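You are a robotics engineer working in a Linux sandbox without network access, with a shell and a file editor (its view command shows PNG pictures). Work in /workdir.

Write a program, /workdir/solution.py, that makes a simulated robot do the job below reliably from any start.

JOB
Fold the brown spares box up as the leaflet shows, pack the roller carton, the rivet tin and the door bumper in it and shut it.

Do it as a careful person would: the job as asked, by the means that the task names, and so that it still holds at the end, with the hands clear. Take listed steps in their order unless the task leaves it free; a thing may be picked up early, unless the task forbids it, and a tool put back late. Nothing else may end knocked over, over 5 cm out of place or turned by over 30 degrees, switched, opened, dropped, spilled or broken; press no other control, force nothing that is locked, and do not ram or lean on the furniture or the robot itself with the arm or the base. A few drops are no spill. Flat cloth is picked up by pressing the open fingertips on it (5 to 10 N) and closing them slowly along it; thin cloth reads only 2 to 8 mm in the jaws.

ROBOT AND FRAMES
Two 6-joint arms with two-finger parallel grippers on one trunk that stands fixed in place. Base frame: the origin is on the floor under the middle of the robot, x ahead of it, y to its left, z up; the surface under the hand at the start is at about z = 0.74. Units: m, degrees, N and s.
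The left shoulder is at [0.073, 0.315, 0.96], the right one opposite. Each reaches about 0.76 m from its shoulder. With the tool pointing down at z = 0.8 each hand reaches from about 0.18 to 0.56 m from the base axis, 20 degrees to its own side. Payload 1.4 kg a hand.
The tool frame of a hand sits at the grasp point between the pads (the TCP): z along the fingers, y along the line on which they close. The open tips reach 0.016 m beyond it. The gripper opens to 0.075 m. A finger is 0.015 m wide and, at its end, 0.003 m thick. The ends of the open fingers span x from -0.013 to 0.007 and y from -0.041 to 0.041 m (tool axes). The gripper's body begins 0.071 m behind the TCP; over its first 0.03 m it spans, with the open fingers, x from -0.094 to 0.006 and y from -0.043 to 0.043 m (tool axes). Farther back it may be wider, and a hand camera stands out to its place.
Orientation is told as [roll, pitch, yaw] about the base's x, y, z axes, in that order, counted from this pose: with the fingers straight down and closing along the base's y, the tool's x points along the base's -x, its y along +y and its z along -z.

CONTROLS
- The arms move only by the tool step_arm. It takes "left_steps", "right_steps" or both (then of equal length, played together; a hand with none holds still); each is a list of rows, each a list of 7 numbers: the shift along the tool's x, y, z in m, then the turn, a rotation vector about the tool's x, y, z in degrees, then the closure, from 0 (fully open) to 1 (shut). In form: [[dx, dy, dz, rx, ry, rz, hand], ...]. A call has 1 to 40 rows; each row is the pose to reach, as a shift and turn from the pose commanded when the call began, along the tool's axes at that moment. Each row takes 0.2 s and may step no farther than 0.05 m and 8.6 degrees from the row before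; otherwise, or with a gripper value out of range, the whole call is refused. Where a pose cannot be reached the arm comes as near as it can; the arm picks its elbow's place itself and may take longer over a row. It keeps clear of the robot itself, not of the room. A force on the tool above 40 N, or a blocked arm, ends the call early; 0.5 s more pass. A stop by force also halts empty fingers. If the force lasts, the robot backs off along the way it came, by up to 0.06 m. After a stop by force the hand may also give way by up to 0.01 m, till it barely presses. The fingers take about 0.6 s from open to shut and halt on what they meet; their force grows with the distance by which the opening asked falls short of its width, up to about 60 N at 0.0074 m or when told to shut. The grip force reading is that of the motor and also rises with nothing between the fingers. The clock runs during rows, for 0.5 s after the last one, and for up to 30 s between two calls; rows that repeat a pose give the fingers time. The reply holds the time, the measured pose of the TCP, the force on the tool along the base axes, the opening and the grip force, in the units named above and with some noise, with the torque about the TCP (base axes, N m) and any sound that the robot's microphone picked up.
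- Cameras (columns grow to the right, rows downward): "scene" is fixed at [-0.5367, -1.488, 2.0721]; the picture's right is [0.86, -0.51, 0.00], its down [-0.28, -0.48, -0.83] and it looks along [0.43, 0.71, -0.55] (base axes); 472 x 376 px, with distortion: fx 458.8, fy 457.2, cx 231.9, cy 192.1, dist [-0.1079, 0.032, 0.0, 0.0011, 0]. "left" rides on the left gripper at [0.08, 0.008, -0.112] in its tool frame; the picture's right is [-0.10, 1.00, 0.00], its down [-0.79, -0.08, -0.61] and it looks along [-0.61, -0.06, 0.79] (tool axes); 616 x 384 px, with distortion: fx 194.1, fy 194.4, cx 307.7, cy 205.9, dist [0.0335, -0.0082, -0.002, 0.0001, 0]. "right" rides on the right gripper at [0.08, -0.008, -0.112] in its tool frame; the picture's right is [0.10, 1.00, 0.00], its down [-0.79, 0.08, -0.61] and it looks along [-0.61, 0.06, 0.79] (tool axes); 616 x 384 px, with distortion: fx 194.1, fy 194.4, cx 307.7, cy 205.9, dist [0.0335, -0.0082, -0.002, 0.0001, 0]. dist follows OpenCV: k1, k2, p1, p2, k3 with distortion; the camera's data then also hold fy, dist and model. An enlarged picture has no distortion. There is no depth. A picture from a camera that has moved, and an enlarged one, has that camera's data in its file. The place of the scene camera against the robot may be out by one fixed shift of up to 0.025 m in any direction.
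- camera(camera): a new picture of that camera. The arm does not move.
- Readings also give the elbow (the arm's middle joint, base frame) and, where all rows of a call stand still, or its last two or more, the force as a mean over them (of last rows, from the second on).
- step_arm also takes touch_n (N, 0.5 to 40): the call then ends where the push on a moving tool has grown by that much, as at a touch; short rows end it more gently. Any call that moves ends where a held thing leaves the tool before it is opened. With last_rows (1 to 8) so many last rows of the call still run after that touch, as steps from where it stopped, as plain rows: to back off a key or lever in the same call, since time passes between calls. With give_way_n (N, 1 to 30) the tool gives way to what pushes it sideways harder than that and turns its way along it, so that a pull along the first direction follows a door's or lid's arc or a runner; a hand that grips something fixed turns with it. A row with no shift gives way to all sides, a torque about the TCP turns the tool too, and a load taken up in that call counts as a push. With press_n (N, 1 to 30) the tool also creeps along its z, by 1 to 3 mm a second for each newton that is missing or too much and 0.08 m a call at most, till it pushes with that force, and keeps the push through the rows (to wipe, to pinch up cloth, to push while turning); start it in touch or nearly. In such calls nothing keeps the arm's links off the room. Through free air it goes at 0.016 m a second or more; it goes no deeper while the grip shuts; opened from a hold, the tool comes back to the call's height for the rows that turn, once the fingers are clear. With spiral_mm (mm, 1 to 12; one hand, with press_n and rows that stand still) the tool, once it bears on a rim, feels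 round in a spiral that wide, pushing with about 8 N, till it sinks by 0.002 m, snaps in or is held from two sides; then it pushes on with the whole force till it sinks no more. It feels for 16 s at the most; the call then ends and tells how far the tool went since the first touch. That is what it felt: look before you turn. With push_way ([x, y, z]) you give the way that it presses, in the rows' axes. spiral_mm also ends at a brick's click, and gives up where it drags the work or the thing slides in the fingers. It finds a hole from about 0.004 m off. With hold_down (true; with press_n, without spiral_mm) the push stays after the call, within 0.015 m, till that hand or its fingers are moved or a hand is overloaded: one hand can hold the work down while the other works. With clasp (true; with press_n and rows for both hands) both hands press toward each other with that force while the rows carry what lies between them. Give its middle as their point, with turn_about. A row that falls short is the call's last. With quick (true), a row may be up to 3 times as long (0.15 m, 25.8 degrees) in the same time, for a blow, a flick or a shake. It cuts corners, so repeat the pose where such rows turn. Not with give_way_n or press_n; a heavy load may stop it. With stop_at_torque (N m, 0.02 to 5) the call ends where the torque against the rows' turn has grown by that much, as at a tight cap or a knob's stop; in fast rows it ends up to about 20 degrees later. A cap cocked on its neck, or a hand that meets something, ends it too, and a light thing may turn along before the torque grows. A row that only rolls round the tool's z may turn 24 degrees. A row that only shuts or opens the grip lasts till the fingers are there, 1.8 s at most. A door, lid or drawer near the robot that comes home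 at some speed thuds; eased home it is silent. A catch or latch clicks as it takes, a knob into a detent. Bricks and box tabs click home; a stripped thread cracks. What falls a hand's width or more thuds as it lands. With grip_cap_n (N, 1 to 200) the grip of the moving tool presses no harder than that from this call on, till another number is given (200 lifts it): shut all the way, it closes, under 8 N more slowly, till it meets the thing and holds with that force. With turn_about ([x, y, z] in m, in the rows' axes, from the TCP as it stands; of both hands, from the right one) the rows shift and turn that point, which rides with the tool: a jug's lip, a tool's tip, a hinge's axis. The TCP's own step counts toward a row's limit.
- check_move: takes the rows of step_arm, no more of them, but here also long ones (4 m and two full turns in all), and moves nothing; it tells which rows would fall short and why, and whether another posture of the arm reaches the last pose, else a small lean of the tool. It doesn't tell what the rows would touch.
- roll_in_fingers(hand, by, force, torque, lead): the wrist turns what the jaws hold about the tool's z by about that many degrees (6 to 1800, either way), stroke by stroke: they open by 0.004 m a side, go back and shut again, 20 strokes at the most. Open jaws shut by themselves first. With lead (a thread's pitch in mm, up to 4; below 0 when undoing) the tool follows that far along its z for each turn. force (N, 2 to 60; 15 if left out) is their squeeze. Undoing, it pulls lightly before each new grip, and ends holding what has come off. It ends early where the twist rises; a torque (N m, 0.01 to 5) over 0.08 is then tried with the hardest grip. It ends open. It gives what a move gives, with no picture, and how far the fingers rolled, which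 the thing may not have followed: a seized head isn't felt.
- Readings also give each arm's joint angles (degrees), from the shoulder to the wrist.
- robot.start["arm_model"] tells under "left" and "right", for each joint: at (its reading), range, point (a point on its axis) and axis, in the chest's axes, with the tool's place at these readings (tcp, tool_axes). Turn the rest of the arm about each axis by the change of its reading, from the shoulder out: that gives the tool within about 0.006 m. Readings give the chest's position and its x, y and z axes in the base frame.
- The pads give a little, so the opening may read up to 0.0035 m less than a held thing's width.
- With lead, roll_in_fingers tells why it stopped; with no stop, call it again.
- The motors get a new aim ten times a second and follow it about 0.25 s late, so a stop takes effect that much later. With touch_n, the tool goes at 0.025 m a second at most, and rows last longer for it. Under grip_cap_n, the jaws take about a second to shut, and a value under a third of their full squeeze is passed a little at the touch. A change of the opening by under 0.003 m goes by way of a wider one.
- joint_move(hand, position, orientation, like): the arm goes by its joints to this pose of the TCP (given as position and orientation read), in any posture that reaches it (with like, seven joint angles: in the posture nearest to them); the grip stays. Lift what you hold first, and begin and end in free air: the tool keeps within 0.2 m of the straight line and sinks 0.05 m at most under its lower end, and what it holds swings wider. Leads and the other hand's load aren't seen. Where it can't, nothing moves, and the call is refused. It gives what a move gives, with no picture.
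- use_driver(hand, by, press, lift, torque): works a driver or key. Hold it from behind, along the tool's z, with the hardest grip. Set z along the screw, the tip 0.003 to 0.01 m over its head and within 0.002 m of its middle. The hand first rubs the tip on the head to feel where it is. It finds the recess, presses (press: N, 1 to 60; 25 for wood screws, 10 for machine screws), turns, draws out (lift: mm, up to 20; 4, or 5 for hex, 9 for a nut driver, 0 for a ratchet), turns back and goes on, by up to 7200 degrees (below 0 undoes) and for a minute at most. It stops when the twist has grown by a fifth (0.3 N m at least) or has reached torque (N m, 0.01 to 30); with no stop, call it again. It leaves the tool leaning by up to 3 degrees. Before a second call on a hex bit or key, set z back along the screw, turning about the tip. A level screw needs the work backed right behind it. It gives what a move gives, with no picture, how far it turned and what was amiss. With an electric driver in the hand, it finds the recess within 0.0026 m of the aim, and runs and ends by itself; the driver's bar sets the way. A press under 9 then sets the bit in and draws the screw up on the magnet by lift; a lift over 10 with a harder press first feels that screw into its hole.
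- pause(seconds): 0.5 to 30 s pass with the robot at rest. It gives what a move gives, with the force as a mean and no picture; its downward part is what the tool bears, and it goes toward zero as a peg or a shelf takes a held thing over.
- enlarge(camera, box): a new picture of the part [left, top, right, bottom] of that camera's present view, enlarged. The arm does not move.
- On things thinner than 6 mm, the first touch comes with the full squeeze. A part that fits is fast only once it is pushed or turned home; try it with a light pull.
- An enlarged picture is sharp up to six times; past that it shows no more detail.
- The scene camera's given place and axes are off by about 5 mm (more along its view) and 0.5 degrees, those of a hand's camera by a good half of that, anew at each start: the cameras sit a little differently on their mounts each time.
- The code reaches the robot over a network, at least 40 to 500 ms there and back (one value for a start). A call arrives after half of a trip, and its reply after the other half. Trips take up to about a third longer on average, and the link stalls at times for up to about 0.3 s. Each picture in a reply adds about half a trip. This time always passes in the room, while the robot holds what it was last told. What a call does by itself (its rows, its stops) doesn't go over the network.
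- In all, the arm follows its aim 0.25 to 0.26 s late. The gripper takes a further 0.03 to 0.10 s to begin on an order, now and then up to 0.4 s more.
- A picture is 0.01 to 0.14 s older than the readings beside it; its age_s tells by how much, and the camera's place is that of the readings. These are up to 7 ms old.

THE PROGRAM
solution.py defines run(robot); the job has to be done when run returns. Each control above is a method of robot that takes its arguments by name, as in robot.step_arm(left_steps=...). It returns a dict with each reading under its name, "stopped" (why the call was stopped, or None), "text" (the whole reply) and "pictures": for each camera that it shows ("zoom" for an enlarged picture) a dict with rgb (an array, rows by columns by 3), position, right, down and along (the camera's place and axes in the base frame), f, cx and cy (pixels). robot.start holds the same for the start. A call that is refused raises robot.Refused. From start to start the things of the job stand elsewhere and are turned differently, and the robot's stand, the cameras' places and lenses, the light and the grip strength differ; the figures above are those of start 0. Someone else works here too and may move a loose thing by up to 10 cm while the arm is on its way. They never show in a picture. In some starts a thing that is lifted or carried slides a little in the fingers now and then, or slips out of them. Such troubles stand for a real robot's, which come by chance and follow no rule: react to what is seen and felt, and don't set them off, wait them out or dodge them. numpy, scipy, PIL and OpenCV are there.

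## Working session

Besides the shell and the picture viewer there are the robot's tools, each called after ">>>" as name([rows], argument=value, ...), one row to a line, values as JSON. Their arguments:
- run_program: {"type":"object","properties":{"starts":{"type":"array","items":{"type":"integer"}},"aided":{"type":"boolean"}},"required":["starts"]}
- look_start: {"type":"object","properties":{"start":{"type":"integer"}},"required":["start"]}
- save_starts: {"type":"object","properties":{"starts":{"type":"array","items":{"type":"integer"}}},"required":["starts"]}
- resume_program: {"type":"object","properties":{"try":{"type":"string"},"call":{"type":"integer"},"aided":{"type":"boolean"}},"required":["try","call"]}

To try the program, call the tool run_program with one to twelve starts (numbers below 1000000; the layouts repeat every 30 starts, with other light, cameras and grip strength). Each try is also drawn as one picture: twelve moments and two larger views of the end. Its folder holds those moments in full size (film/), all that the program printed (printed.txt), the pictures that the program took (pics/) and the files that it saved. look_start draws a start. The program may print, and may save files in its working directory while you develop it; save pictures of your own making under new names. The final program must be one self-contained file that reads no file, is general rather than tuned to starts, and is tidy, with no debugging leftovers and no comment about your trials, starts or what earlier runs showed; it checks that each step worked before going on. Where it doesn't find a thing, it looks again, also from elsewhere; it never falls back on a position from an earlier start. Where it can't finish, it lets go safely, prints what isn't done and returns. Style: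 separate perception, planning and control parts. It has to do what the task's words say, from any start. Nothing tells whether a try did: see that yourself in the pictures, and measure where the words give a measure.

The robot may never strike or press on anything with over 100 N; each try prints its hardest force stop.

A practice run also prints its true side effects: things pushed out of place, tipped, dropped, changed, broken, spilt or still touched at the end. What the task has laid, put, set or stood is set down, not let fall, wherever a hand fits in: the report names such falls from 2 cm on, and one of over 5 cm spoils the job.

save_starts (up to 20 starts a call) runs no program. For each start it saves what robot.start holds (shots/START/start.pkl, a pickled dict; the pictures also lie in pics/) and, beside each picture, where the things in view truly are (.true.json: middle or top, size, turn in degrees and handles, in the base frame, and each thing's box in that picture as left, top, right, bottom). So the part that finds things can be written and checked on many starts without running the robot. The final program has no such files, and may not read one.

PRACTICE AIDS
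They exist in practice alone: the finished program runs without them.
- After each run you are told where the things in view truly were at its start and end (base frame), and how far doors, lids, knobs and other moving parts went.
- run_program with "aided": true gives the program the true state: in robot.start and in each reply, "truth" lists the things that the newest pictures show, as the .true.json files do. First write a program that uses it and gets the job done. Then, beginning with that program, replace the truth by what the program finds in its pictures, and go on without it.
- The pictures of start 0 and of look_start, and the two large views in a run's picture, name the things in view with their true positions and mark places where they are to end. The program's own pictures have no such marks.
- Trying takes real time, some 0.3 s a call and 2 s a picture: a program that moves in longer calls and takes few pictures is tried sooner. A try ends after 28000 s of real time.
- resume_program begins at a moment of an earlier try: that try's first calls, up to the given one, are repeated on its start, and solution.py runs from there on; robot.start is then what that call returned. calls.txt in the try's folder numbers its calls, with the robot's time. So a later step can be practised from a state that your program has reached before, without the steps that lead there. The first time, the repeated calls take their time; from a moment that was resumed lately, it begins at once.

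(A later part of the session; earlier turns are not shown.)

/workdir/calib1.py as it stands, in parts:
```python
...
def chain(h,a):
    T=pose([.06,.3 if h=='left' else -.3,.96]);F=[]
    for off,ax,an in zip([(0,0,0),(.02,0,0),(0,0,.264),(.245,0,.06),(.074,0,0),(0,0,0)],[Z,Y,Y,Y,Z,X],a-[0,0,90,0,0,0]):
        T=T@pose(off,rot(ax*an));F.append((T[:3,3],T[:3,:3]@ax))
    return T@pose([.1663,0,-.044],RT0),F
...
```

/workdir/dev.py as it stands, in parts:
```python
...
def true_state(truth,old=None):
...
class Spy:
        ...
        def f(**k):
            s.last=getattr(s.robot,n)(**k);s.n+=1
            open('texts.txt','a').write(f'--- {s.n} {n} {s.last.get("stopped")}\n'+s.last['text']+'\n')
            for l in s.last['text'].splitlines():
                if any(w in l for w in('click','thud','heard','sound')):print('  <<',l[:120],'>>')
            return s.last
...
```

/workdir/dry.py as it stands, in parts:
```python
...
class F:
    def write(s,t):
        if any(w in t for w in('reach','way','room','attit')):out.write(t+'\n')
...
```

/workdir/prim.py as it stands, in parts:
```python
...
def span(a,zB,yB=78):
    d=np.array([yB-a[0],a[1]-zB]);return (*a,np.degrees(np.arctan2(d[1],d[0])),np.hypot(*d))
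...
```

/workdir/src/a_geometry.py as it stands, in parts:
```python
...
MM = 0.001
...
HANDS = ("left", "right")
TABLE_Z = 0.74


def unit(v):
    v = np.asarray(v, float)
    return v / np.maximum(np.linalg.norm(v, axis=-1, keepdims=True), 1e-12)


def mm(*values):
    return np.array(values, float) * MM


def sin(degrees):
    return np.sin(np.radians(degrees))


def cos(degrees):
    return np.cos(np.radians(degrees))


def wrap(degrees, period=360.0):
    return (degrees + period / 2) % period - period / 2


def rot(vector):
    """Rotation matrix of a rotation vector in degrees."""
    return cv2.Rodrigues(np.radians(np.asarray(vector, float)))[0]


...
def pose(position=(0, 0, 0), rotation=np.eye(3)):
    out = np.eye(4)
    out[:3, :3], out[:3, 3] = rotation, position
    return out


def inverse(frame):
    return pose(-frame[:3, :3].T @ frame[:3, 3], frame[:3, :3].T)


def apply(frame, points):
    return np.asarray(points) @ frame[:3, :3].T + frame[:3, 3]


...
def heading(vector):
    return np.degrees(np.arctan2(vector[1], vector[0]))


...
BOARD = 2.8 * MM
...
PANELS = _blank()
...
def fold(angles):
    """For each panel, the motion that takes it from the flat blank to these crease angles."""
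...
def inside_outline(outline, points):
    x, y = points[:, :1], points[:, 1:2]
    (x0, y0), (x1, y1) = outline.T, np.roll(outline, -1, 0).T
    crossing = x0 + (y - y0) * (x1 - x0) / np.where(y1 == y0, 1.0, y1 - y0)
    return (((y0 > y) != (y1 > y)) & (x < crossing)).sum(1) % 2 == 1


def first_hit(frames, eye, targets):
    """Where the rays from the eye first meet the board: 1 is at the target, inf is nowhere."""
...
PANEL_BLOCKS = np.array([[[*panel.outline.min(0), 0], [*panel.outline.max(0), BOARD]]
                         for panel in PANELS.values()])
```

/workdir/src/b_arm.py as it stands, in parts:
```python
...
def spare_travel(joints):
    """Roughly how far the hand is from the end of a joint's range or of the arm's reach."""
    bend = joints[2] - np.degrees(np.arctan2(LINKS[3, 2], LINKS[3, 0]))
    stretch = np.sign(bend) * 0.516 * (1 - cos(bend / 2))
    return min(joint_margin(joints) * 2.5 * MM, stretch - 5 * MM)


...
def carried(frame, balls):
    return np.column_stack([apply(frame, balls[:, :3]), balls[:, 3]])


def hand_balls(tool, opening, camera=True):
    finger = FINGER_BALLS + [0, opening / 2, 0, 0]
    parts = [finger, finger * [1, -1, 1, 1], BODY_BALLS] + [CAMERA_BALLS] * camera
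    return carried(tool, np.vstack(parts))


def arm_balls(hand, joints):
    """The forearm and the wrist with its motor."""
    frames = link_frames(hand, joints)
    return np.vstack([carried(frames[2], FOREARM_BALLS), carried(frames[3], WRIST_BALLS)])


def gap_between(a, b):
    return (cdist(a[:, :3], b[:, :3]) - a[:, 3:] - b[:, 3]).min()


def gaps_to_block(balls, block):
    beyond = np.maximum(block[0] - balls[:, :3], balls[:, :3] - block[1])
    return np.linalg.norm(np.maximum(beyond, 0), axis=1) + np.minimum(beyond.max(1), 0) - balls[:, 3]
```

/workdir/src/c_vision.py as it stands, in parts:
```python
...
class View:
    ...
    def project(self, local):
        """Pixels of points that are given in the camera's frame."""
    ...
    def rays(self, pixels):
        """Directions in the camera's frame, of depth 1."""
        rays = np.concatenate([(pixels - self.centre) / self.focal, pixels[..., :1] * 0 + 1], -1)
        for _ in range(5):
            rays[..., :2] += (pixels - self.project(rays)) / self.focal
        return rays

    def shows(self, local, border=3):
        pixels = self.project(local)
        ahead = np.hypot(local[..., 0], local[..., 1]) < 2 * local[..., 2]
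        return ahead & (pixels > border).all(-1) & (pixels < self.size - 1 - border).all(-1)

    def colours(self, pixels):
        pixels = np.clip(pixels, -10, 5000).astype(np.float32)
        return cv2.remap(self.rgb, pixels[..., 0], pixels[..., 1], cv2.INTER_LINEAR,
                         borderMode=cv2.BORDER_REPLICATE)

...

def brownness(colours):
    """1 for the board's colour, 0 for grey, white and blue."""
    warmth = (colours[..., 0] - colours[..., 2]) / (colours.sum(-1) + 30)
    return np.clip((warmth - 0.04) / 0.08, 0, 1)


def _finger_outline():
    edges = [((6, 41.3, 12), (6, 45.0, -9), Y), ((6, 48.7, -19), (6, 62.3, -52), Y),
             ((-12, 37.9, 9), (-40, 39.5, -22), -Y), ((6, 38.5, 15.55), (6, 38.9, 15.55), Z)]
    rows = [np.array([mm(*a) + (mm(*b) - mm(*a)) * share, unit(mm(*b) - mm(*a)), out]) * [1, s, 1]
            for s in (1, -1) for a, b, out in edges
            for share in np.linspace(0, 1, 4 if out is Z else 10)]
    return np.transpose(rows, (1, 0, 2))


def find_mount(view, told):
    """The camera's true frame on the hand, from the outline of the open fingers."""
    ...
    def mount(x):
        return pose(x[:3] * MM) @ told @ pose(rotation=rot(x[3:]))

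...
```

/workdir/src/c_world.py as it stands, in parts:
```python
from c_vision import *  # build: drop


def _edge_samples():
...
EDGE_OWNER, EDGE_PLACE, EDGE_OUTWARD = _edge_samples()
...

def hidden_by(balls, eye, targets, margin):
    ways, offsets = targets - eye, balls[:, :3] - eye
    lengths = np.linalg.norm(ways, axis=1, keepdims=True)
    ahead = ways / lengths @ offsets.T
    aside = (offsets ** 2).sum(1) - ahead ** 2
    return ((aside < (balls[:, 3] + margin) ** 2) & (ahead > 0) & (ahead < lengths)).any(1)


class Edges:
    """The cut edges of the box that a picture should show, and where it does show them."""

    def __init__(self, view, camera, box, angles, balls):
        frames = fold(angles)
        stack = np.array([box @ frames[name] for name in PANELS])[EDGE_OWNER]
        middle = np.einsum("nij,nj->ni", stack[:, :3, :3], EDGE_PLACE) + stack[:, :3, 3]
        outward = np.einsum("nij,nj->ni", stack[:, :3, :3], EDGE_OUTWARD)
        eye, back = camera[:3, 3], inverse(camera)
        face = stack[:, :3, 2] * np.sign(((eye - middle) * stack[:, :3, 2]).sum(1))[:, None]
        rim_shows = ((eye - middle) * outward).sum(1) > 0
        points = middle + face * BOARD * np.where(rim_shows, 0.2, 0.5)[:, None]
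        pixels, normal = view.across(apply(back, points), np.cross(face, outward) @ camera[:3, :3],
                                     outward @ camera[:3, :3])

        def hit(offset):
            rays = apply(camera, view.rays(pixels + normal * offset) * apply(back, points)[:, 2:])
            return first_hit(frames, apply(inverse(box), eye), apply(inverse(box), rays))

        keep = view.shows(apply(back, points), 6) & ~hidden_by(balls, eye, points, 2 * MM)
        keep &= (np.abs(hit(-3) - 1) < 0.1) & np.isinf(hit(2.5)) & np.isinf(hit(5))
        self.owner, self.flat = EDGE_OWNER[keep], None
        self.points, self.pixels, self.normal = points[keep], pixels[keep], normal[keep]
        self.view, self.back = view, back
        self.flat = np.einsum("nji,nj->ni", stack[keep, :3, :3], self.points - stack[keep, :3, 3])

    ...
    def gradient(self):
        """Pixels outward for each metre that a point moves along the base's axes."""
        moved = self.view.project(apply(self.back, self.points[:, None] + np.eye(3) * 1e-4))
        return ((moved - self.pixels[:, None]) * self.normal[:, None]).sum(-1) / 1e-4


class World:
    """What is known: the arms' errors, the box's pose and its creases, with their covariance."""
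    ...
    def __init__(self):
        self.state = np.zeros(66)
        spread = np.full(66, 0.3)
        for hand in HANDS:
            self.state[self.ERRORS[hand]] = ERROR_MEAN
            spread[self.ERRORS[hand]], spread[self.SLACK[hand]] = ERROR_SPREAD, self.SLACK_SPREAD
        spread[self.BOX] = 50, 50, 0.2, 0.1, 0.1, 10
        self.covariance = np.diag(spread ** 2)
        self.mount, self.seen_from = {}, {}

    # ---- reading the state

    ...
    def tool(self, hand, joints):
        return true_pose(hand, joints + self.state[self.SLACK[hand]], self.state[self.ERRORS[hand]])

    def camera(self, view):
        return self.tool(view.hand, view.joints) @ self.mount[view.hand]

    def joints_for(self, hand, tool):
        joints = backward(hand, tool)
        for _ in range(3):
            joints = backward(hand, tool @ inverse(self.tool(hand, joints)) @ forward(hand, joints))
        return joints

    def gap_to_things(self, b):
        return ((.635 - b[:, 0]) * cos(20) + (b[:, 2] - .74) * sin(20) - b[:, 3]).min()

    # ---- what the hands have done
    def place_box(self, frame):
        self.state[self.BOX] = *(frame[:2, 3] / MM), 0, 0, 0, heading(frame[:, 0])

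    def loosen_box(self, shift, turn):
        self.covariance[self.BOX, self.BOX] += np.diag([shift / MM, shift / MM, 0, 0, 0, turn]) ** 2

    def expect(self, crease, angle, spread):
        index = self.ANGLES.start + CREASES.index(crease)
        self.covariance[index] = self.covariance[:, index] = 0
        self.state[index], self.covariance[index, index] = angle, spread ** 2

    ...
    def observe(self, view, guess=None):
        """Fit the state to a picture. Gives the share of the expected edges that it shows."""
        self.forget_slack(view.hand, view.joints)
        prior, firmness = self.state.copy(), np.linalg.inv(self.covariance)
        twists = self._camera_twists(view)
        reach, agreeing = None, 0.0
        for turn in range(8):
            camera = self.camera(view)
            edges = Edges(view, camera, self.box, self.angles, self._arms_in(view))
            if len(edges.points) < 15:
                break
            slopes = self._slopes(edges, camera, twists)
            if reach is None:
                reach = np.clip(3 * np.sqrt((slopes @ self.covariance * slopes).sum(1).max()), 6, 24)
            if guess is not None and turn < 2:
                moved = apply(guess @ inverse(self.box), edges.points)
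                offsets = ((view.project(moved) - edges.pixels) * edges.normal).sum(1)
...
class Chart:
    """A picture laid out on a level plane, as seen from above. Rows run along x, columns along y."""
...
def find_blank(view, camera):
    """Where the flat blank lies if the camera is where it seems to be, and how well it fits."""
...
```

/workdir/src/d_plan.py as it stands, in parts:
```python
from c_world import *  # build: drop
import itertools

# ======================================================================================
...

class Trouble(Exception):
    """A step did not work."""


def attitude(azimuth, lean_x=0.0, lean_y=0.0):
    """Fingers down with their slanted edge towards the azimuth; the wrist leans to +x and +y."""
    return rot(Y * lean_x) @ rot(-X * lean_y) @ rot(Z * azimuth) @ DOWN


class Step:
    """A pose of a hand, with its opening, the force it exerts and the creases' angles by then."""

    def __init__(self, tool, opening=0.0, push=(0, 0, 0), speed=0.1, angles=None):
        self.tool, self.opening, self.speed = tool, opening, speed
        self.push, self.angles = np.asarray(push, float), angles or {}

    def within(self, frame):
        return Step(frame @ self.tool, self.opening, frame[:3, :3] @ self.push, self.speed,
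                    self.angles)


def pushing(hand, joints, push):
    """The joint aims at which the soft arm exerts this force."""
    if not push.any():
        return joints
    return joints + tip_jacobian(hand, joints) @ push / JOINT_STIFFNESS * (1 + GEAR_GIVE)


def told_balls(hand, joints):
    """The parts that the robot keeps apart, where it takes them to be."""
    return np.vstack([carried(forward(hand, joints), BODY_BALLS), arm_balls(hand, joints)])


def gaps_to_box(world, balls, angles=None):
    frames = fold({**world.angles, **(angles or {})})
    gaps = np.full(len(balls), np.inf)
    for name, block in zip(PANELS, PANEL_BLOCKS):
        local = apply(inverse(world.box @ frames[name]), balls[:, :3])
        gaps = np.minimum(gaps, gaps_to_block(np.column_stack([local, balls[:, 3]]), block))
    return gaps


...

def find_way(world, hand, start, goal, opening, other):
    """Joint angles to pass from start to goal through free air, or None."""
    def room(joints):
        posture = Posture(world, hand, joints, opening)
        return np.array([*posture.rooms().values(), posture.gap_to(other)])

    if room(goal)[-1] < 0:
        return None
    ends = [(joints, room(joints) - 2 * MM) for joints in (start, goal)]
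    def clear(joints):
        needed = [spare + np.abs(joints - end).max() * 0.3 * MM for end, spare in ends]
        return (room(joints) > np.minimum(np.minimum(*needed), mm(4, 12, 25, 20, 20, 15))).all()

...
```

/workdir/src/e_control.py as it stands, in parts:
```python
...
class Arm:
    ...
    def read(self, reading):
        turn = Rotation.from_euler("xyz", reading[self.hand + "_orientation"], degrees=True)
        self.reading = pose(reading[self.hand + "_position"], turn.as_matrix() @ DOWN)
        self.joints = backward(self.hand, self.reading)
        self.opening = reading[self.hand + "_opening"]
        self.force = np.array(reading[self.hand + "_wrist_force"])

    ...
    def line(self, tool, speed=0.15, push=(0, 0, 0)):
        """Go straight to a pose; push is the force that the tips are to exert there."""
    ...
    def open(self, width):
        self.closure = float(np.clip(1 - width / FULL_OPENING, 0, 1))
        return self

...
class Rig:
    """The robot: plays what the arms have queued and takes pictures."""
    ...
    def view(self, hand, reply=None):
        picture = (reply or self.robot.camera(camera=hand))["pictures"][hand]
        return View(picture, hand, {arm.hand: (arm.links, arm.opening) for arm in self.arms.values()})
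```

```bash
cd /workdir && mkdir -p old && cp -r src old/src_057 && python - <<'E'
import re
p='/workdir/src/c_vision.py';s=open(p).read()
a=s.index('def brownness');b=s.index('def _finger_outline')
s=s[:a]+'''def warmth(colours):
    return (colours[..., 0] - colours[..., 2]) / (colours.sum(-1) + 30)


def redness(colours):
    return (colours[..., 0] - colours[..., 1]) / (colours.sum(-1) + 30)


def brownness(colours):
    """1 for the board's colour, 0 for grey, white, blue and red."""
    return np.clip((warmth(colours) - 0.04) / 0.08, 0, 1) * (redness(colours) < 0.2)


def table_colour(colours):
    """The middle one of the pale blue colours."""
    pale_blue = colours[np.abs(warmth(colours) + 0.09) < 0.045]
    return np.median(pale_blue if len(pale_blue) > 200 else colours.reshape(-1, 3), axis=0)


def hidden_by(balls, eye, targets, margin):
    ways, offsets = targets - eye, balls[:, :3] - eye
    lengths = np.linalg.norm(ways, axis=1, keepdims=True)
    ahead = ways / lengths @ offsets.T
    aside = (offsets ** 2).sum(1) - ahead ** 2
    return ((aside < (balls[:, 3] + margin) ** 2) & (ahead > 0) & (ahead < lengths)).any(1)


class Canvas:
    """A view without lens distortion, on which shapes are laid to see how well they fit."""

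    def __init__(self, view, camera, arms):
        self.view, self.camera, self.back = view, camera, inverse(camera)
        pixels = np.stack(np.meshgrid(*map(np.arange, view.size)), -1)
        self.rays = np.dstack([(pixels - view.centre) / view.focal, np.ones(pixels.shape[:2])])
        self.rgb = view.colours(view.project(self.rays))
        coarse = self.rays[2::4, 2::4]
        hidden = hidden_by(arms, camera[:3, 3], apply(camera, coarse.reshape(-1, 3)), 4 * MM)
        hidden = cv2.resize(hidden.reshape(coarse.shape[:2]).astype(np.float32), tuple(view.size))
        self.open = view.shows(self.rays) & (hidden == 0)
        self.light = self.rgb.mean(-1) / table_colour(self.rgb[self.open]).mean()

    def pixels(self, local):
        return local[:, :2] / np.maximum(local[:, 2:], 1e-4) * self.view.focal + self.view.centre

    def cover(self, solids):
        """The pixels that these convex solids, each given by its corners, would take up."""
        mask = np.zeros(self.open.shape, np.uint8)
        for corners in solids:
            local = apply(self.back, corners)
            ahead, behind = local[local[:, 2] > 0.01], local[local[:, 2] <= 0.01, None]
            if len(ahead):
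                share = (ahead[:, 2:] - 0.01) / (ahead - behind)[..., 2:]
                local = np.vstack([ahead, *(ahead + (behind - ahead) * share)])
                hull = cv2.convexHull(np.round(self.pixels(local) * 16).astype(np.int32))
                cv2.fillConvexPoly(mask, hull, 1, shift=4)
        return mask

    def total(self, evidence, solids):
        mask = self.cover(solids)
        return cv2.mean(evidence, mask)[0] * cv2.countNonZero(mask)

    def on_level(self, pixel, height):
        """Where the ray through a pixel meets a level plane."""
        way = self.camera[:3, :3] @ self.rays[int(pixel[1]), int(pixel[0])]
        return self.camera[:3, 3] + way * (height - self.camera[2, 3]) / min(way[2], -1e-3)


def climb(score, start, strides, halvings=4):
    """The nearest peak of a score, as its height and its place."""
    place, best = np.array(start, float), score(np.array(start, float))
    for moves in (np.diag(strides) / 2 ** k for k in range(halvings + 1)):
        for _ in range(30):
            tries = place + np.vstack([moves, -moves])
            scores = [score(there) for there in tries]
            if max(scores) <= best:
                break
            place, best = tries[np.argmax(scores)], max(scores)
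    return best, place


'''+s[b:]
open(p,'w').write(s)
p='/workdir/src/c_world.py';s=open(p).read()
a=s.index('def hidden_by');b=s.index('class Edges')
s=s[:a]+s[b:]
s=s.replace("""        self.owner, self.flat = EDGE_OWNER[keep], None
""","""        self.owner = EDGE_OWNER[keep]
""").replace("_arms_in","arms_in")
s=s.replace('''    def joints_for(self''','''    def canvas(self, view):
        return Canvas(view, self.camera(view), self.arms_in(view))

    def joints_for(self''')
s+='''

class BoxMatch:
    """Tells how well a box of any pose and folding would explain a view."""

    CORNERS = {name: np.array([[x, y, z] for x, y in panel.outline for z in (MM / 2, BOARD - MM / 2)])
               for name, panel in PANELS.items()}

    def __init__(self, canvas):
        self.canvas = canvas
        self.board = ((2 * brownness(canvas.rgb) - 1) * canvas.open).astype(np.float32)
        shade = np.log(canvas.rgb + 20)
        contrast = cv2.morphologyEx(shade, cv2.MORPH_GRADIENT, np.ones((3, 3), np.uint8)).max(-1)
        self.lines = (np.minimum(cv2.GaussianBlur(contrast, (0, 0), 1.5) / 0.2, 1) - 0.45) * canvas.open

    def area(self, box, angles):
        frames = fold(angles)
        return self.canvas.total(self.board, [apply(box @ frames[name], corners)
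                                              for name, corners in self.CORNERS.items()])

    def rims(self, box, angles):
        """The length (px) of the cut edges in sight that show as lines, less that of the others."""
        frames, canvas = fold(angles), self.canvas
        stack = np.array([frames[name] for name in PANELS])[EDGE_OWNER]
        points = np.einsum("nij,nj->ni", stack[:, :3, :3], EDGE_PLACE) + stack[:, :3, 3]
        along = np.einsum("nij,nj->ni", stack[:, :3, :3], np.cross(EDGE_OUTWARD, Z)) * 4 * MM
        local, onward = (apply(canvas.back @ box, p) for p in (points, points + along))
        eye = apply(inverse(box), canvas.camera[:3, 3])
        pixels = canvas.pixels(local)
        keep = (first_hit(frames, eye, points) > 0.97) & (local[:, 2] > 0.02)
        keep &= (pixels > 0).all(1) & (pixels < canvas.view.size - 1).all(1)
        columns, rows = np.round(pixels[keep]).astype(int).T
        return self.lines[rows, columns] @ np.linalg.norm(canvas.pixels(onward) - pixels, axis=1)[keep]

    def score(self, box, angles):
        return self.area(box, angles) + 12 * self.rims(box, angles)
'''
open(p,'w').write(s)
E
cat > t_ang.py <<'E'
from dev import *
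import time
for run in sys.argv[1:]:
  S=pickle.load(open(f'/workdir/runs/{run}/S.pkl','rb'))
  for k,(v,T,A,w) in enumerate(S):
    w=pickle.loads(w);w.place_box(T)
    for n,a in A.items():w.expect(n,a,1)
    w.loosen_box(.002,.5);t=time.time();q=w.observe(v);m=BoxMatch(w.canvas(v));o=[]
    for n in CREASES:
        if n in('top','inner'):continue
        g=np.arange(-4,125,3);sc=np.array([m.score(w.box,{**w.angles,n:a}) for a in g]);b=g[sc.argmax()];mg=sc.max()-sc[np.abs(g-b)>12].max()
        if abs(b-A.get(n,0))>4:o.append(f'{n} {A.get(n,0):.0f}->{b}({mg:.0f})')
    print(run[:3],k,v.hand[0],round(q,2),o)
print(time.time()-t)
E
ls runs/*/S.pkl | tr '\n' ' '; python t_ang.py 036_start24 044_start24 047_start24 053_start24 055_start24 057_start24
```

```text
runs/021_start24/S.pkl runs/025_start24/S.pkl runs/026_start24/S.pkl runs/027_start24/S.pkl runs/028_start24/S.pkl runs/029_start24/S.pkl runs/030_start24/S.pkl runs/031_start24/S.pkl runs/032_start24/S.pkl runs/034_start24/S.pkl runs/036_start24/S.pkl runs/037_start24/S.pkl runs/038_start24/S.pkl runs/041_start24/S.pkl runs/042_start24/S.pkl runs/044_start24/S.pkl runs/047_start24/S.pkl runs/048_start24/S.pkl runs/049_start24/S.pkl runs/050_start24/S.pkl runs/051_start24/S.pkl runs/052_start24/S.pkl runs/053_start24/S.pkl runs/054_start24/S.pkl runs/055_start24/S.pkl runs/056_start24/S.pkl runs/057_start24/S.pkl 036 0 l 0.91 ['flap 0->-4(0)', 'side- 0->11(6)', 'wing- 0->-4(0)']
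036 1 l 0.86 ['front 0->14(29)', 'flap 0->-4(0)', 'front ear+ 0->-4(0)', 'front ear- 0->8(701)']
036 2 r 0.7 ['back 0->14(37)', 'flap 0->-4(0)', 'side+ 10->5(151)', 'back ear+ 0->-4(170)', 'wing+ 0->-4(0)', 'side- 11->104(28)', 'front ear- 0->38(78)', 'back ear- 0->-4(120)', 'wing- 0->-4(0)']
036 3 r 0.88 ['front 0->26(2)', 'side- 11->17(205)', 'front ear- 0->-4(0)']
036 4 r 0.85 ['back -0->14(72)', 'flap 13->-4(0)', 'back ear+ 0->8(164)', 'wing+ 0->-4(0)', 'back ear- 0->-4(0)', 'wing- 0->-4(0)']
036 5 l 0.95 ['flap 13->-4(0)', 'back ear- 0->-4(0)', 'wing- 0->-4(0)']
036 6 r 0.7 ['flap 13->-4(0)', 'wing+ 0->-4(0)', 'side- 11->59(180)', 'front ear- 1->59(133)', 'back ear- 0->-4(0)', 'wing- 0->-4(0)']
036 7 l 0.88 ['front 0->-4(112)', 'side+ 80->68(1)', 'back ear+ -1->107(12)', 'wing+ 0->-4(42)']
036 8 l 0.87 ['wing+ 0->23(5)', 'wing- 0->62(24)']
036 9 r 0.88 ['flap 13->5(9)', 'wing- 0->-4(0)']
036 10 r 0.62 ['flap 13->-4(0)', 'wing+ 0->14(17)', 'wing- 0->68(14)']
036 11 r 0.95 ['side- 79->104(178)', 'front ear- -0->5(17)', 'wing- 0->-4(0)']
036 12 r 0.89 ['flap 13->-4(0)', 'wing+ 0->80(1)', 'front ear- -0->101(121)']
036 13 r 0.95 ['front ear+ -1->11(53)', 'wing+ 0->50(2)']
036 14 l 0.93 ['back ear+ 78->-1(60)', 'wing+ 0->5(223)', 'back ear- 78->86(19)', 'wing- 0->-4(0)']
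036 15 l 0.96 ['flap 13->8(10)', 'front ear- -0->89(145)', 'wing- 0->-4(0)']
036 16 l 0.97 ['flap 13->-4(0)', 'back ear- 77->-4(0)', 'wing- 0->-4(0)']
036 17 l 0.91 ['flap 13->32(0)']
036 18 l 0.82 ['side+ 77->83(314)', 'front ear+ 88->83(0)', 'back ear+ 77->86(64)', 'front ear- 87->92(71)', 'back ear- 77->83(686)']
036 19 l 0.83 ['back 0->71(34)', 'lid -0->92(22)', 'flap 13->110(0)', 'side+ 76->80(557)', 'front ear+ 88->-4(0)', 'back ear+ 77->83(133)', 'wing+ 0->-4(0)', 'wing- 0->-4(0)']
036 20 r 0.86 ['flap 13->-4(0)', 'side+ 76->95(76)', 'front ear+ 88->83(9)', 'back ear+ 77->14(6)', 'front ear- 88->95(789)', 'wing- 0->8(53)']
044 0 l 0.91 ['front ear+ 90->95(250)', 'front ear- 90->95(108)', 'wing- 0->5(452)']
044 1 r 0.83 ['side+ 89->95(316)', 'front ear+ 90->101(37)', 'wing+ 0->-4(78)', 'front ear- 90->98(20)', 'wing- 0->11(28)']
044 2 r 0.69 ['front 90->104(26)', 'front ear+ 90->80(5)', 'back ear+ 77->68(130)', 'front ear- 90->41(0)', 'back ear- 77->2(28)', 'wing- 12->122(115)']
047 0 r 0.8 ['front 90->110(132)', 'flap 13->26(9)', 'front ear+ 90->101(55)', 'side- 89->95(460)', 'front ear- 90->104(58)', 'back ear- 77->65(75)']
047 1 r 0.94 ['front 90->122(16)', 'side+ 89->95(105)', 'front ear+ 90->116(4)', 'front ear- 90->-1(0)']
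047 2 r 0.87 ['front 90->101(138)', 'side+ 89->101(32)', 'front ear+ 90->5(0)', 'back ear+ 77->29(56)', 'front ear- 90->77(13)', 'back ear- 77->71(74)']
047 3 l 0.96 []
047 4 r 0.88 ['front 90->107(202)', 'side+ 89->95(489)', 'front ear+ 90->101(56)', 'front ear- 90->107(56)', 'back ear- 77->68(98)']
053 0 l 0.88 ['flap 62->50(8)', 'front ear+ 90->95(349)', 'front ear- 90->95(103)']
053 1 r 0.92 ['front ear+ 90->98(192)', 'wing+ 97->104(124)', 'front ear- 90->101(179)']
053 2 l 0.72 ['flap 62->-4(0)', 'front ear+ 90->119(53)', 'back ear+ 90->98(130)', 'wing+ 97->89(23)', 'back ear- 90->101(641)', 'wing- 92->104(50)']
053 3 r 0.89 ['front 90->83(24)', 'flap 62->38(434)', 'side+ 91->86(94)', 'front ear+ 90->-4(0)', 'back ear+ 90->56(188)', 'wing+ 97->35(124)', 'front ear- 90->-4(55)', 'back ear- 90->2(179)', 'wing- 92->86(261)']
053 4 r 0.87 ['side+ 91->110(68)', 'front ear+ 90->-4(0)', 'back ear+ 88->74(67)', 'wing+ 97->14(308)', 'front ear- 90->83(73)', 'back ear- 88->74(36)']
053 5 r 0.92 ['side+ 91->110(70)', 'front ear+ 90->-4(0)', 'back ear+ 88->71(61)', 'wing+ 97->14(313)', 'back ear- 88->74(40)']
053 6 r 0.8 ['side+ 91->107(68)', 'front ear+ 90->-4(0)', 'back ear+ 88->74(54)', 'wing+ 97->11(112)', 'back ear- 88->77(44)']
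055 0 l 0.27 ['back 90->44(3045)', 'lid 11->38(10535)', 'flap 62->119(126)', 'front ear+ 90->80(203)', 'wing+ 97->35(0)', 'side- 91->86(1356)', 'front ear- 90->95(320)', 'wing- 92->83(3453)']
055 1 r 0.24 ['front 90->80(5)', 'back 90->41(2905)', 'flap 62->122(7)', 'front ear+ 90->-4(0)', 'wing+ 97->-4(217)', 'front ear- 90->-4(153)', 'back ear- 89->2(398)']
057 0 l 0.62 ['flap 85->92(407)', 'front ear+ 90->98(68)', 'back ear+ 90->74(156)', 'wing+ 96->41(213)', 'front ear- 90->98(424)', 'back ear- 90->74(331)']
057 1 r 0.68 ['back 88->98(707)', 'flap 85->14(770)', 'wing+ 96->32(148)']
057 2 l 0.76 ['back 88->92(762)', 'lid 95->101(165)', 'flap 85->92(403)', 'front ear+ 90->98(85)', 'back ear+ 90->74(130)', 'wing+ 96->41(199)', 'front ear- 90->98(370)', 'back ear- 90->77(319)']
057 3 r 0.75 ['back 88->98(764)', 'flap 85->14(747)', 'wing+ 96->32(145)']
2.1157684326171875
```

```bash
cd /workdir && python - <<'E'
p='/workdir/src/c_world.py';s=open(p).read()
a=s.index('class BoxMatch')
s=s[:a]+'''PANEL_CORNERS = {name: np.array([[x, y, z] for x, y in panel.outline for z in (MM / 2, BOARD - MM / 2)])
                 for name, panel in PANELS.items()}


class BoxMatch:
    """Tells how well a box of any pose and folding would explain a view."""

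    def __init__(self, canvas):
        self.canvas = canvas
        self.board = ((2 * brownness(canvas.rgb) - 1) * canvas.open).astype(np.float32)
        down, right = np.gradient(np.log(canvas.rgb + 20), axis=(0, 1))
        products = np.dstack([(a * b).mean(-1) for a in (right, down) for b in (right, down)])
        self.contrast = cv2.GaussianBlur(products, (0, 0), 1.5).reshape(*canvas.open.shape, 2, 2)

    def area(self, box, angles):
        """The board-coloured pixels that the box would cover, less the others."""
        frames = fold(angles)
        return self.canvas.total(self.board, [apply(box @ frames[name], corners)
                                              for name, corners in PANEL_CORNERS.items()])

    def rims(self, box, angles):
        """The pixels along the cut edges in sight that show a line, less the others."""
        frames, canvas = fold(angles), self.canvas
        stack = np.array([frames[name] for name in PANELS])[EDGE_OWNER]
        points = np.einsum("nij,nj->ni", stack[:, :3, :3], EDGE_PLACE) + stack[:, :3, 3]
        along = np.einsum("nij,nj->ni", stack[:, :3, :3], np.cross(EDGE_OUTWARD, Z)) * 2 * MM
        keep = first_hit(frames, apply(inverse(box), canvas.camera[:3, 3]), points) > 0.99
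        keep &= canvas.view.shows(apply(canvas.back @ box, points))
        a, b = (canvas.pixels(apply(canvas.back @ box, (points + s * along)[keep])) for s in (-1, 1))
        columns, rows = np.clip(np.round((a + b) / 2), 0, canvas.view.size - 1).astype(int).T
        normal = unit(b - a)[:, ::-1] * [1, -1]
        strength = np.sqrt(np.einsum("ni,nij,nj->n", normal, self.contrast[rows, columns], normal) + 1e-9)
        drawn = np.zeros_like(self.board)
        for start, end, value in zip(a.round(), b.round(), np.minimum(strength / 0.05, 1) - 0.5):
            cv2.line(drawn, tuple(map(int, start)), tuple(map(int, end)), float(value), 4)
        return drawn[canvas.open].sum()

    def score(self, box, angles):
        return self.area(box, angles) + 2.5 * self.rims(box, angles)


def search_pose(world, matches, spread):
    """Put the box where it covers most of the board in these views, starting out this far apart."""
    def placed(x):
        return world.box @ pose([*x[:2], 0], rot(Z * x[2]))

    def area(x):
        return sum(match.area(placed(x), angles) for match in matches)

    angles = world.angles
    starts = {(x * spread, y * spread, 0.0) for x in (-1, 0, 1) for y in (-1, 0, 1)}
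    peaks = [climb(area, start, (8 * MM, 8 * MM, 4), 3) for start in starts]
    world.place_box(placed(max(peaks, key=lambda peak: peak[0])[1]))


def search_angles(world, matches, creases):
    """Set these creases to the angles that best explain the views."""
    def score(values):
        angles = {**expected, **dict(zip(creases, values))}
        surprise = np.minimum(np.abs(values - start), 30).sum()
        return sum(match.score(box, angles) for match in matches) - 3 * surprise

    box, expected = world.box, world.angles
    start = np.array([expected[crease] for crease in creases])
    grid = itertools.product(range(0, 111, (3, 8, 14)[len(creases) - 1]), repeat=len(creases))
    likeliest = sorted(map(np.array, grid), key=score)[-3:]
    peaks = [climb(score, values, [4.0] * len(creases), 2) for values in [start] + likeliest]
    for crease, angle in zip(creases, max(peaks, key=lambda peak: peak[0])[1]):
        world.expect(crease, angle, 3)
'''
s=s.replace("from c_vision import *  # build: drop\n","from c_vision import *  # build: drop\nimport itertools\n")
s=s.replace('''    def gap_to_things(self, b):
        return ((.635 - b[:, 0]) * cos(20) + (b[:, 2] - .74) * sin(20) - b[:, 3]).min()
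''','''    def ground(self, place):
        """The height of what lies flat at this place: the table, or board on it."""
        local = apply(inverse(self.box), place)[None, :2]
        covered = any(inside_outline(PANELS[name].outline, local)[0]
                      for name, frame in fold(self.angles).items() if not raised(name, frame))
        return TABLE_Z + BOARD * covered
''')
s=s.replace('''        self.mount, self.seen_from = {}, {}
''','''        self.mount, self.seen_from = {}, {}
        self.room, self.things = None, []
''')
s=s.replace('''class Edges:''','''def raised(name, frame):
    return apply(frame, PANEL_BLOCKS[list(PANELS).index(name)])[:, 2].max() > 7 * MM


class Edges:''')
open(p,'w').write(s)
E
cat > src/c_things.py <<'E'
from c_world import *  # build: drop


class Room:
    """The bounds of the blue table and the place of the leaflet that leans back on it."""

    LEAFLET_LEAN = 20
    CELL = 5 * MM

    def __init__(self, world, views):
        tables, feet = [], []
        for view in views:
            chart = Chart(view, world.camera(view), (0.1, -0.9), (0.8, 1.6), self.CELL)
            colour = table_colour(chart.rgb[40:90, 100:240][chart.seen[40:90, 100:240]])
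            light, tint = chart.rgb.mean(-1) / colour.mean(), warmth(chart.rgb) - warmth(colour)
            table = chart.seen & (np.abs(tint) < 0.035) & (light > 0.55)
            paper = chart.seen & (tint > 0.06) & (brownness(chart.rgb) < 0.4) & (light > 0.9)
            ends = table[:-6] & table[1:-5] & table[2:-4] & paper[4:-2] & paper[5:-1] & paper[6:]
            tables.append(cv2.erode(table.astype(np.uint8), np.ones((3, 3), np.uint8)))
            feet.append(chart.places[3:-3][ends])
        table, xs, ys = np.any(tables, 0), chart.places[:, 0, 0], chart.places[0, :, 1]
        self.near, self.far = self._run(xs, table.sum(1) > 40)
        self.right, self.left = self._run(ys, table.sum(0) > 30)
        feet = np.vstack(feet)
        feet = feet[(feet[:, 0] > self.near + 0.25) & (feet[:, 0] < self.far - 0.06)]
        feet = feet[(feet[:, 1] > self.right + 0.04) & (feet[:, 1] < self.left - 0.04)]
        self.foot, self.span = self.far, (self.right, self.left)
        if len(feet) > 20:
            self.foot = np.percentile(feet[:, 0], 20)
            self.span = np.percentile(feet[np.abs(feet[:, 0] - self.foot) < 0.025, 1], [0.5, 99.5])

    @staticmethod
    def _run(places, covered):
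        lasting = places[cv2.erode(covered.astype(np.uint8), np.ones((9, 1), np.uint8)).ravel() > 0]
        if not len(lasting):
            raise Trouble("the table is not in sight")
        return lasting.min() - 5 * Room.CELL, lasting.max() + 5 * Room.CELL

    def on_table(self, place, margin):
        return (self.near + margin < place[0] < self.far - margin
                and self.right + margin < place[1] < self.left - margin)

    def gaps(self, balls):
        """To the leaflet, the wall and whatever may stand on the neighbouring tables."""
        x, y, height = balls[:, 0], balls[:, 1], balls[:, 2] - TABLE_Z
        leaflet = np.max([(self.foot - x) * cos(self.LEAFLET_LEAN) + height * sin(self.LEAFLET_LEAN),
                          self.span[0] - y, y - self.span[1]], 0)
        neighbours = np.maximum(np.minimum(self.left - y, y - self.right) + 0.05, height - 0.13)
        return np.min([leaflet, neighbours, self.far - x], 0) - balls[:, 3]


class Thing:
    """Something to pack. Its frame lies under its middle, with x along its longer side."""

    def __init__(self, name, size, slot, coloured, is_round=False):
        self.name, self.size, self.slot = name, mm(*size), mm(*slot, 0) + Z * BOARD
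        self.coloured, self.is_round = coloured, is_round
        self.rests = [self.size] if is_round else [self.size, self.size[[0, 2, 1]]]
        self.frame = None

    def corners(self, frame, size):
        """The corners of its coloured part; of a tin that is the lid."""
        if self.is_round:
            turns = np.arange(0, 360, 20)
            shape = [(cos(turn) / 2, sin(turn) / 2, z) for turn in turns for z in (0.8, 1)]
        else:
            shape = list(itertools.product((-0.5, 0.5), (-0.5, 0.5), (0, 1)))
        return apply(frame, np.array(shape) * size)

    def balls(self, frame):
        radius = min(self.size) / 2
        spans = [np.linspace(-1, 1, 4) * (side / 2 - 0.7 * radius) for side in self.size[:2]]
        return carried(frame, np.array([[x, y, z, radius] for x in spans[0] for y in spans[1]
                                        for z in {radius, self.size[2] - radius}]))

    def gaps(self, balls):
        block = np.array([[-0.5, -0.5, 0], [0.5, 0.5, 1]]) * self.size
        return gaps_to_block(carried(inverse(self.frame), balls), block)


def blue_or_label(canvas):
    blue = warmth(canvas.rgb) < -0.2
    beside = cv2.dilate(blue.astype(np.uint8), np.ones((61, 61), np.uint8)) > 0
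    return blue | beside & (np.abs(warmth(canvas.rgb)) < 0.045) & (canvas.light > 1.05)


def red(canvas):
    return redness(canvas.rgb) > 0.16


def black(canvas):
    return (canvas.light < 0.42) & (np.abs(warmth(canvas.rgb)) < 0.1)


def things_to_pack():
    return [Thing("roller carton", (75, 48, 22), (-30, 16), blue_or_label),
            Thing("rivet tin", (46, 46, 20), (46, 18), red, is_round=True),
            Thing("door bumper", (60, 26, 21), (0, -35), black)]


class Sighting:
    """Where a thing's shape fits a patch of its colour, and how well."""

    def __init__(self, world, canvas, thing, patch, unknown):
        evidence = np.where(patch, 1, np.where(unknown, 0, -1)).astype(np.float32)
        middle = canvas.on_level(np.argwhere(patch).mean(0)[::-1], TABLE_Z + 0.7 * min(thing.size))
        ground = world.ground(middle)

        def frame(x):
            return pose([*x[:2], ground], rot(Z * x[2]))

        def fit(size, yaw):
            score, x = climb(lambda x: canvas.total(evidence, [thing.corners(frame(x), size)]),
                             [*middle[:2], yaw], (6 * MM, 6 * MM, 16), 3)
            return score * (1 if size is thing.rests[0] else 0.92), frame(x), size

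        fits = [fit(size, yaw) for size in thing.rests for yaw in range(0, 180, 180 if thing.is_round else 60)]
        _, self.frame, self.size = max(fits, key=lambda result: result[0])
        cover = canvas.cover([thing.corners(self.frame, self.size)]) > 0
        self.area = (cover & patch).sum()
        self.overlap = self.area / (cover & ~unknown | patch).sum()
        inside = canvas.view.shows(apply(canvas.back, thing.corners(self.frame, self.size))).mean()
        self.shown = inside * self.area / max(cover.sum(), 1)

    @property
    def merit(self):
        return (self.overlap * self.shown) ** 4 * self.area ** 0.5


def sightings(world, canvas, thing):
    """The places on the table at which this view plainly shows the thing."""
    walls = canvas.cover([apply(world.box @ frame, PANEL_CORNERS[name])
                          for name, frame in fold(world.angles).items() if raised(name, frame)])
    unknown = ~canvas.open | (walls > 0)
    mask = cv2.morphologyEx((thing.coloured(canvas) & canvas.open).astype(np.uint8),
                            cv2.MORPH_CLOSE, np.ones((5, 5), np.uint8))
    for contour in cv2.findContours(mask, cv2.RETR_EXTERNAL, cv2.CHAIN_APPROX_NONE)[0]:
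        middle = canvas.on_level(contour[:, 0].mean(0), TABLE_Z + 0.7 * min(thing.size))
        if cv2.contourArea(contour) < 25 or not world.room.on_table(middle, 0):
            continue
        patch = cv2.drawContours(np.zeros_like(mask), [contour], 0, 1, cv2.FILLED) > 0
        usual = canvas.cover([thing.corners(pose([*middle[:2], TABLE_Z]), thing.rests[0])]).sum()
        if 0.35 * usual < patch.sum() < 2 * usual:
            sighting = Sighting(world, canvas, thing, patch, unknown)
            if sighting.overlap > 0.68 and sighting.shown > 0.55:
                yield sighting
E
python - <<'E'
p='/workdir/src/a_geometry.py';s=open(p).read()
s=s.replace('''TABLE_Z = 0.74

''','''TABLE_Z = 0.74


class Trouble(Exception):
    """A step did not work."""

''');open(p,'w').write(s)
p='/workdir/src/d_plan.py';s=open(p).read()
s=s.replace("from c_world import *  # build: drop\nimport itertools\n","from c_things import *  # build: drop\n").replace('''class Trouble(Exception):
    """A step did not work."""


''','')
a=s.index('class Step');b=s.index('def pushing')
s=s[:a]+'''def attitudes(liked, leeway=(20, 10, 10)):
    """Attitudes (azimuth, lean to x, lean to y) around a liked one, the nearest first."""
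    shares = [(0, -0.5, 0.5, -1, 1) if spare else (0,) for spare in leeway]
    shares = sorted(itertools.product(*shares), key=np.linalg.norm)
    return [attitude(*angles) for angles in np.array(liked) + np.array(shares) * leeway]


class Step:
    """A pose of a hand, with its opening, the force it exerts and the creases' angles by then."""

    def __init__(self, tool, opening=0.0, push=(0, 0, 0), speed=0.1, angles=None, dwell=0.0):
        self.tool, self.opening, self.speed, self.dwell = tool, opening, speed, dwell
        self.push, self.angles = np.asarray(push, float), angles or {}

    def within(self, frame):
        return Step(frame @ self.tool, self.opening, frame[:3, :3] @ self.push, self.speed,
                    self.angles, self.dwell)

    def held_for(self, seconds):
        return Step(self.tool, self.opening, self.push, self.speed, self.angles, seconds)


'''+s[b:]
a=s.index('def gaps_to_box');b=s.index('def find_way')
s=s[:a]+'''def gap_to_box(box, angles, balls):
    """The gap to the panels that do not lie flat on the table."""
    frames = fold(angles)
    return min([gaps_to_block(carried(inverse(box @ frames[name]), balls), block).min()
                for name, block in zip(PANELS, PANEL_BLOCKS) if raised(name, frames[name])] + [1.0])


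class Posture:
    """An arm's shape, both where it truly is and where its controller takes it to be."""

    def __init__(self, world, hand, joints, opening, push=np.zeros(3)):
        self.world, self.joints = world, joints
        self.aim = pushing(hand, joints, push)
        self.true = np.vstack([hand_balls(world.tool(hand, joints), opening),
                               arm_balls(hand, joints)])
        self.told = told_balls(hand, self.aim)

    @classmethod
    def at(cls, world, hand, step):
        return cls(world, hand, world.joints_for(hand, step.tool), step.opening, step.push)

    def rooms(self, box=None, angles=None, touching=False, handled=None):
        """How much is to spare in each respect. While touching, the fingertips do not count."""
        world = self.world
        balls = self.true[self.true[:, 3] > 7 * MM] if touching else self.true
        bonus = 8 * MM * touching
        others = [thing for thing in world.things if thing is not handled and thing.frame is not None]
        return {"joints": min(spare_travel(self.joints), spare_travel(self.aim)),
                "platform": min(gaps_to_block(b, PLATFORM).min() for b in (self.true, self.told)) - 5 * MM,
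                "table": (balls[:, 2] - balls[:, 3]).min() - TABLE_Z + bonus,
                "box": gap_to_box(world.box if box is None else box,
                                  {**world.angles, **(angles or {})}, balls) + bonus,
                "things": min([thing.gaps(self.true).min() for thing in others] + [1.0]) + bonus,
                "room": world.room.gaps(self.true).min() if world.room else 1.0}

    def gap_to(self, other):
        return min(gap_between(self.true, other.true), gap_between(self.told, other.told)) - 10 * MM


class Job:
    """What a hand is to do: a move for each of some variants, the best liked one first.

    A move is a list of phases, and a phase is a list of steps in the box's frame.
    """

    def __init__(self, hand, move_for, variants):
        self.hand, self.move_for, self.variants = hand, move_for, variants

    def options(self, world, boxes):
        for variant in self.variants:
            move = self.move_for(variant)
            steps = sum(move, [])
            steps = steps[::max(3, len(steps) // 7)] + [phase[-1] for phase in move]
            room, postures = np.inf, []
            for box in boxes:
                postures.append([])
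                for step in itertools.takewhile(lambda _: room > -10 * MM, steps):
                    postures[-1].append(Posture.at(world, self.hand, step.within(box)))
                    room = min(room, *postures[-1][-1].rooms(box, step.angles, touching=True).values())
            yield room, move, postures


def choose_moves(world, *jobs, boxes=None, wanted=14 * MM):
    """For one job or two, the best liked moves that leave the wanted room, or else the most."""
    seen = [[], [] if len(jobs) == 2 else [(np.inf, None, [])]]
    best, choice = -3 * MM, None
    for options in itertools.zip_longest(*(job.options(world, boxes or [world.box]) for job in jobs)):
        for k, option in enumerate(options):
            if option is None or option[0] <= best:
                continue
            seen[k].append(option)
            for partner in seen[1 - k]:
                room = min(option[0], partner[0])
                for a, b in itertools.chain(*map(itertools.product, option[2], partner[2])):
                    room = min(room, a.gap_to(b)) if room > best else room
                if room > best + 2 * MM * bool(choice):
                    best, choice = room, [option[1], partner[1]][::1 - 2 * k]
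        if best >= wanted:
            break
    world.chosen = choice, best  # build: drop
    if not choice:
        raise Trouble("the hands have no room to work")
    return choice[:len(jobs)]


'''+s[b:]
s=s.replace("mm(4, 12, 25, 20, 20, 15)","mm(4, 12, 25, 20, 20, 20, 15)")
open(p,'w').write(s)
E
cat > t_room.py <<'E'
from dev import *
import json,time
for n in range(30):
    s=pickle.load(open(f'/workdir/shots/{n}/start.pkl','rb'));T={}
    for c in ['scene','right','left']:
        for t in json.load(open(f'shots/{n}/pics/000_{c}.true.json'))['things']: T[t['name']]=t
    class R:start=s
    w=World();rig=Rig(R,w);V={}
    for h in HANDS:
        v=V[h]=rig.view(h,s);w.mount[h],q=find_mount(v,inverse(rig.arms[h].reading)@v.told)
    F=sorted([(*find_blank(V[h],w.camera(V[h])),h) for h in HANDS],key=lambda f:-f[0]);w.place_box(F[0][1]);ok=[]
    for q,B,h in F:
        if q>.4 and w.observe(V[h],inverse(w.camera(V[h]))@B)>.4:ok.append(V[h])
    B,_=true_state(list(T.values()));G=B@inverse(w.box);d=(B-w.box)[:2,3]
    r=w.room=Room(w,ok);o=''
    t0=time.time();C=[w.canvas(v) for v in ok]
    for th in things_to_pack():
        S=sorted([x for c in C for x in sightings(w,c,th)],key=lambda x:-x.merit);t=T[th.name]
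        o+=' |'+';'.join(f"{np.linalg.norm((G@x.frame)[:2,3]-t['centre'][:2])*1000:.0f},{0 if th.is_round else wrap(heading((G@x.frame)[:,0])-t['yaw'],180):.0f},{x.overlap*100:.0f}{'*'*(x.size is not th.rests[0])}" for x in S)
    print(n,len(ok),(np.array([r.near+d[0],r.far+d[0],r.foot+d[0],r.right+d[1],r.left-r.right,r.span[0]-r.right,r.span[1]-r.span[0]])*1000).astype(int),o)
print(time.time()-t0)
E
python t_room.py
```

```text
0 2 [ 272  742  647 -463 1160  238  372]  | | |6,-6,73
1 2 [ 280  755  635 -518  945  248  438]  |2,0,93;1,2,87 |3,0,88;3,0,83 |1,10,78;5,6,74
2 2 [ 273  718  628 -657  940  157  440]  |5,-0,84 |1,0,79 |1,-5,73
3 2 [ 231  726  581 -459  940  178  438]  |5,-1,83* |1,0,78 |4,8,79
4 2 [ 277  792  647 -561 1165  326  367]  |3,-8,71 |2,0,79 |2,-1,78
5 1 [ 278  693  693 -556  935    0  935]  |3,2,87 |3,0,82 |
6 2 [ 232  727  587 -510 1120  247  439]  |2,-1,92;2,-5,88 |5,0,75 |1,7,79;859,61,79;6,-7,75
7 2 [ 270  720  635 -565  945  217  439]  |1,9,83 |1,0,90;1,0,92 |2,-4,83
8 2 [ 272  732  632 -656  934  376  272]  |3,2,90;5,-2,78 |4,0,82;7,0,78 |5,-13,73
9 2 [ 272  772  637 -566  945  322  429]  |3,1,93;3,5,69 |6,0,77 |2,-1,80
10 2 [ 184  669  534 -465  945  292  424]  |2,3,90 |2,0,74 |2,-7,78
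11 2 [ 277  677  677 -661  940    0  940]  |5,-2,92;3,2,79 | |
12 2 [ 179  634  529 -619  950  228  358]  |4,1,89;3,-5,84 |4,0,88;7,0,75 |2,-8,68
13 2 [ 237  707  577 -565  940  233  448]  |1,1,82;1,5,83 |4,0,84 |3,2,73
14 2 [ 175  690  530 -570  950  227  450]  |1,0,92 |4,0,71 |
15 2 [ 227  727  597 -464  945  202  329]  | |2,0,90;5,0,79 |2,2,72
16 2 [ 223  713  588 -614  945  212  359]  |3,2,91;3,4,91 |4,0,78 |3,6,79
17 2 [ 231  731  581 -658  940  222  459]  |2,-1,93;2,7,78 |3,0,96;4,0,81 |4,-0,80*
18 2 [ 277  767  647 -556  940  227  435]  |2,2,87;1,-2,85 |1,0,90;2,0,75 |6,11,77
19 2 [ 184  674  549 -608  940  299  456]  |2,0,90 |1,0,93 |2,-3,71
20 2 [ 271  761  636 -559  945  265  435]  |2,1,92 |1,0,90;3,0,72 |2,17,77;3,-5,72
21 2 [ 273  753  648 -559  940  225  432]  | |2,0,87;3,0,86 |3,-4,77
22 1 [ 272  772  637 -498  930  230  123]  | |4,0,73 |
23 2 [ 174  669  529 -655  945  353  409]  |1,-1,87;3,-1,84 |2,0,93 |2,5,72
24 2 [ 199  714  649 -513 1180  222  404]  |4,1,86 | |3,10,68
25 2 [ 274  679  679 -656  940    0  940]  |3,0,93;5,-2,91 |1,0,80 |4,-6,80
26 2 [ 185  670  530 -614  945  234  475]  |4,-1,93;1,7,69 |4,0,75 |1,5,82
27 2 [ 182  667  537 -566  945  263  427]  |2,2,88;1,2,94 |5,0,78 |2,-11,76
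28 2 [ 163  648  523 -671  955  267  355]  |2,0,88;3,2,86 |3,0,89;5,0,77 |1,-8,68
29 2 [ 179  659  529 -551  935  233  452]  | |2,0,90;5,0,88 |2,-6,82
0.5682508945465088
```

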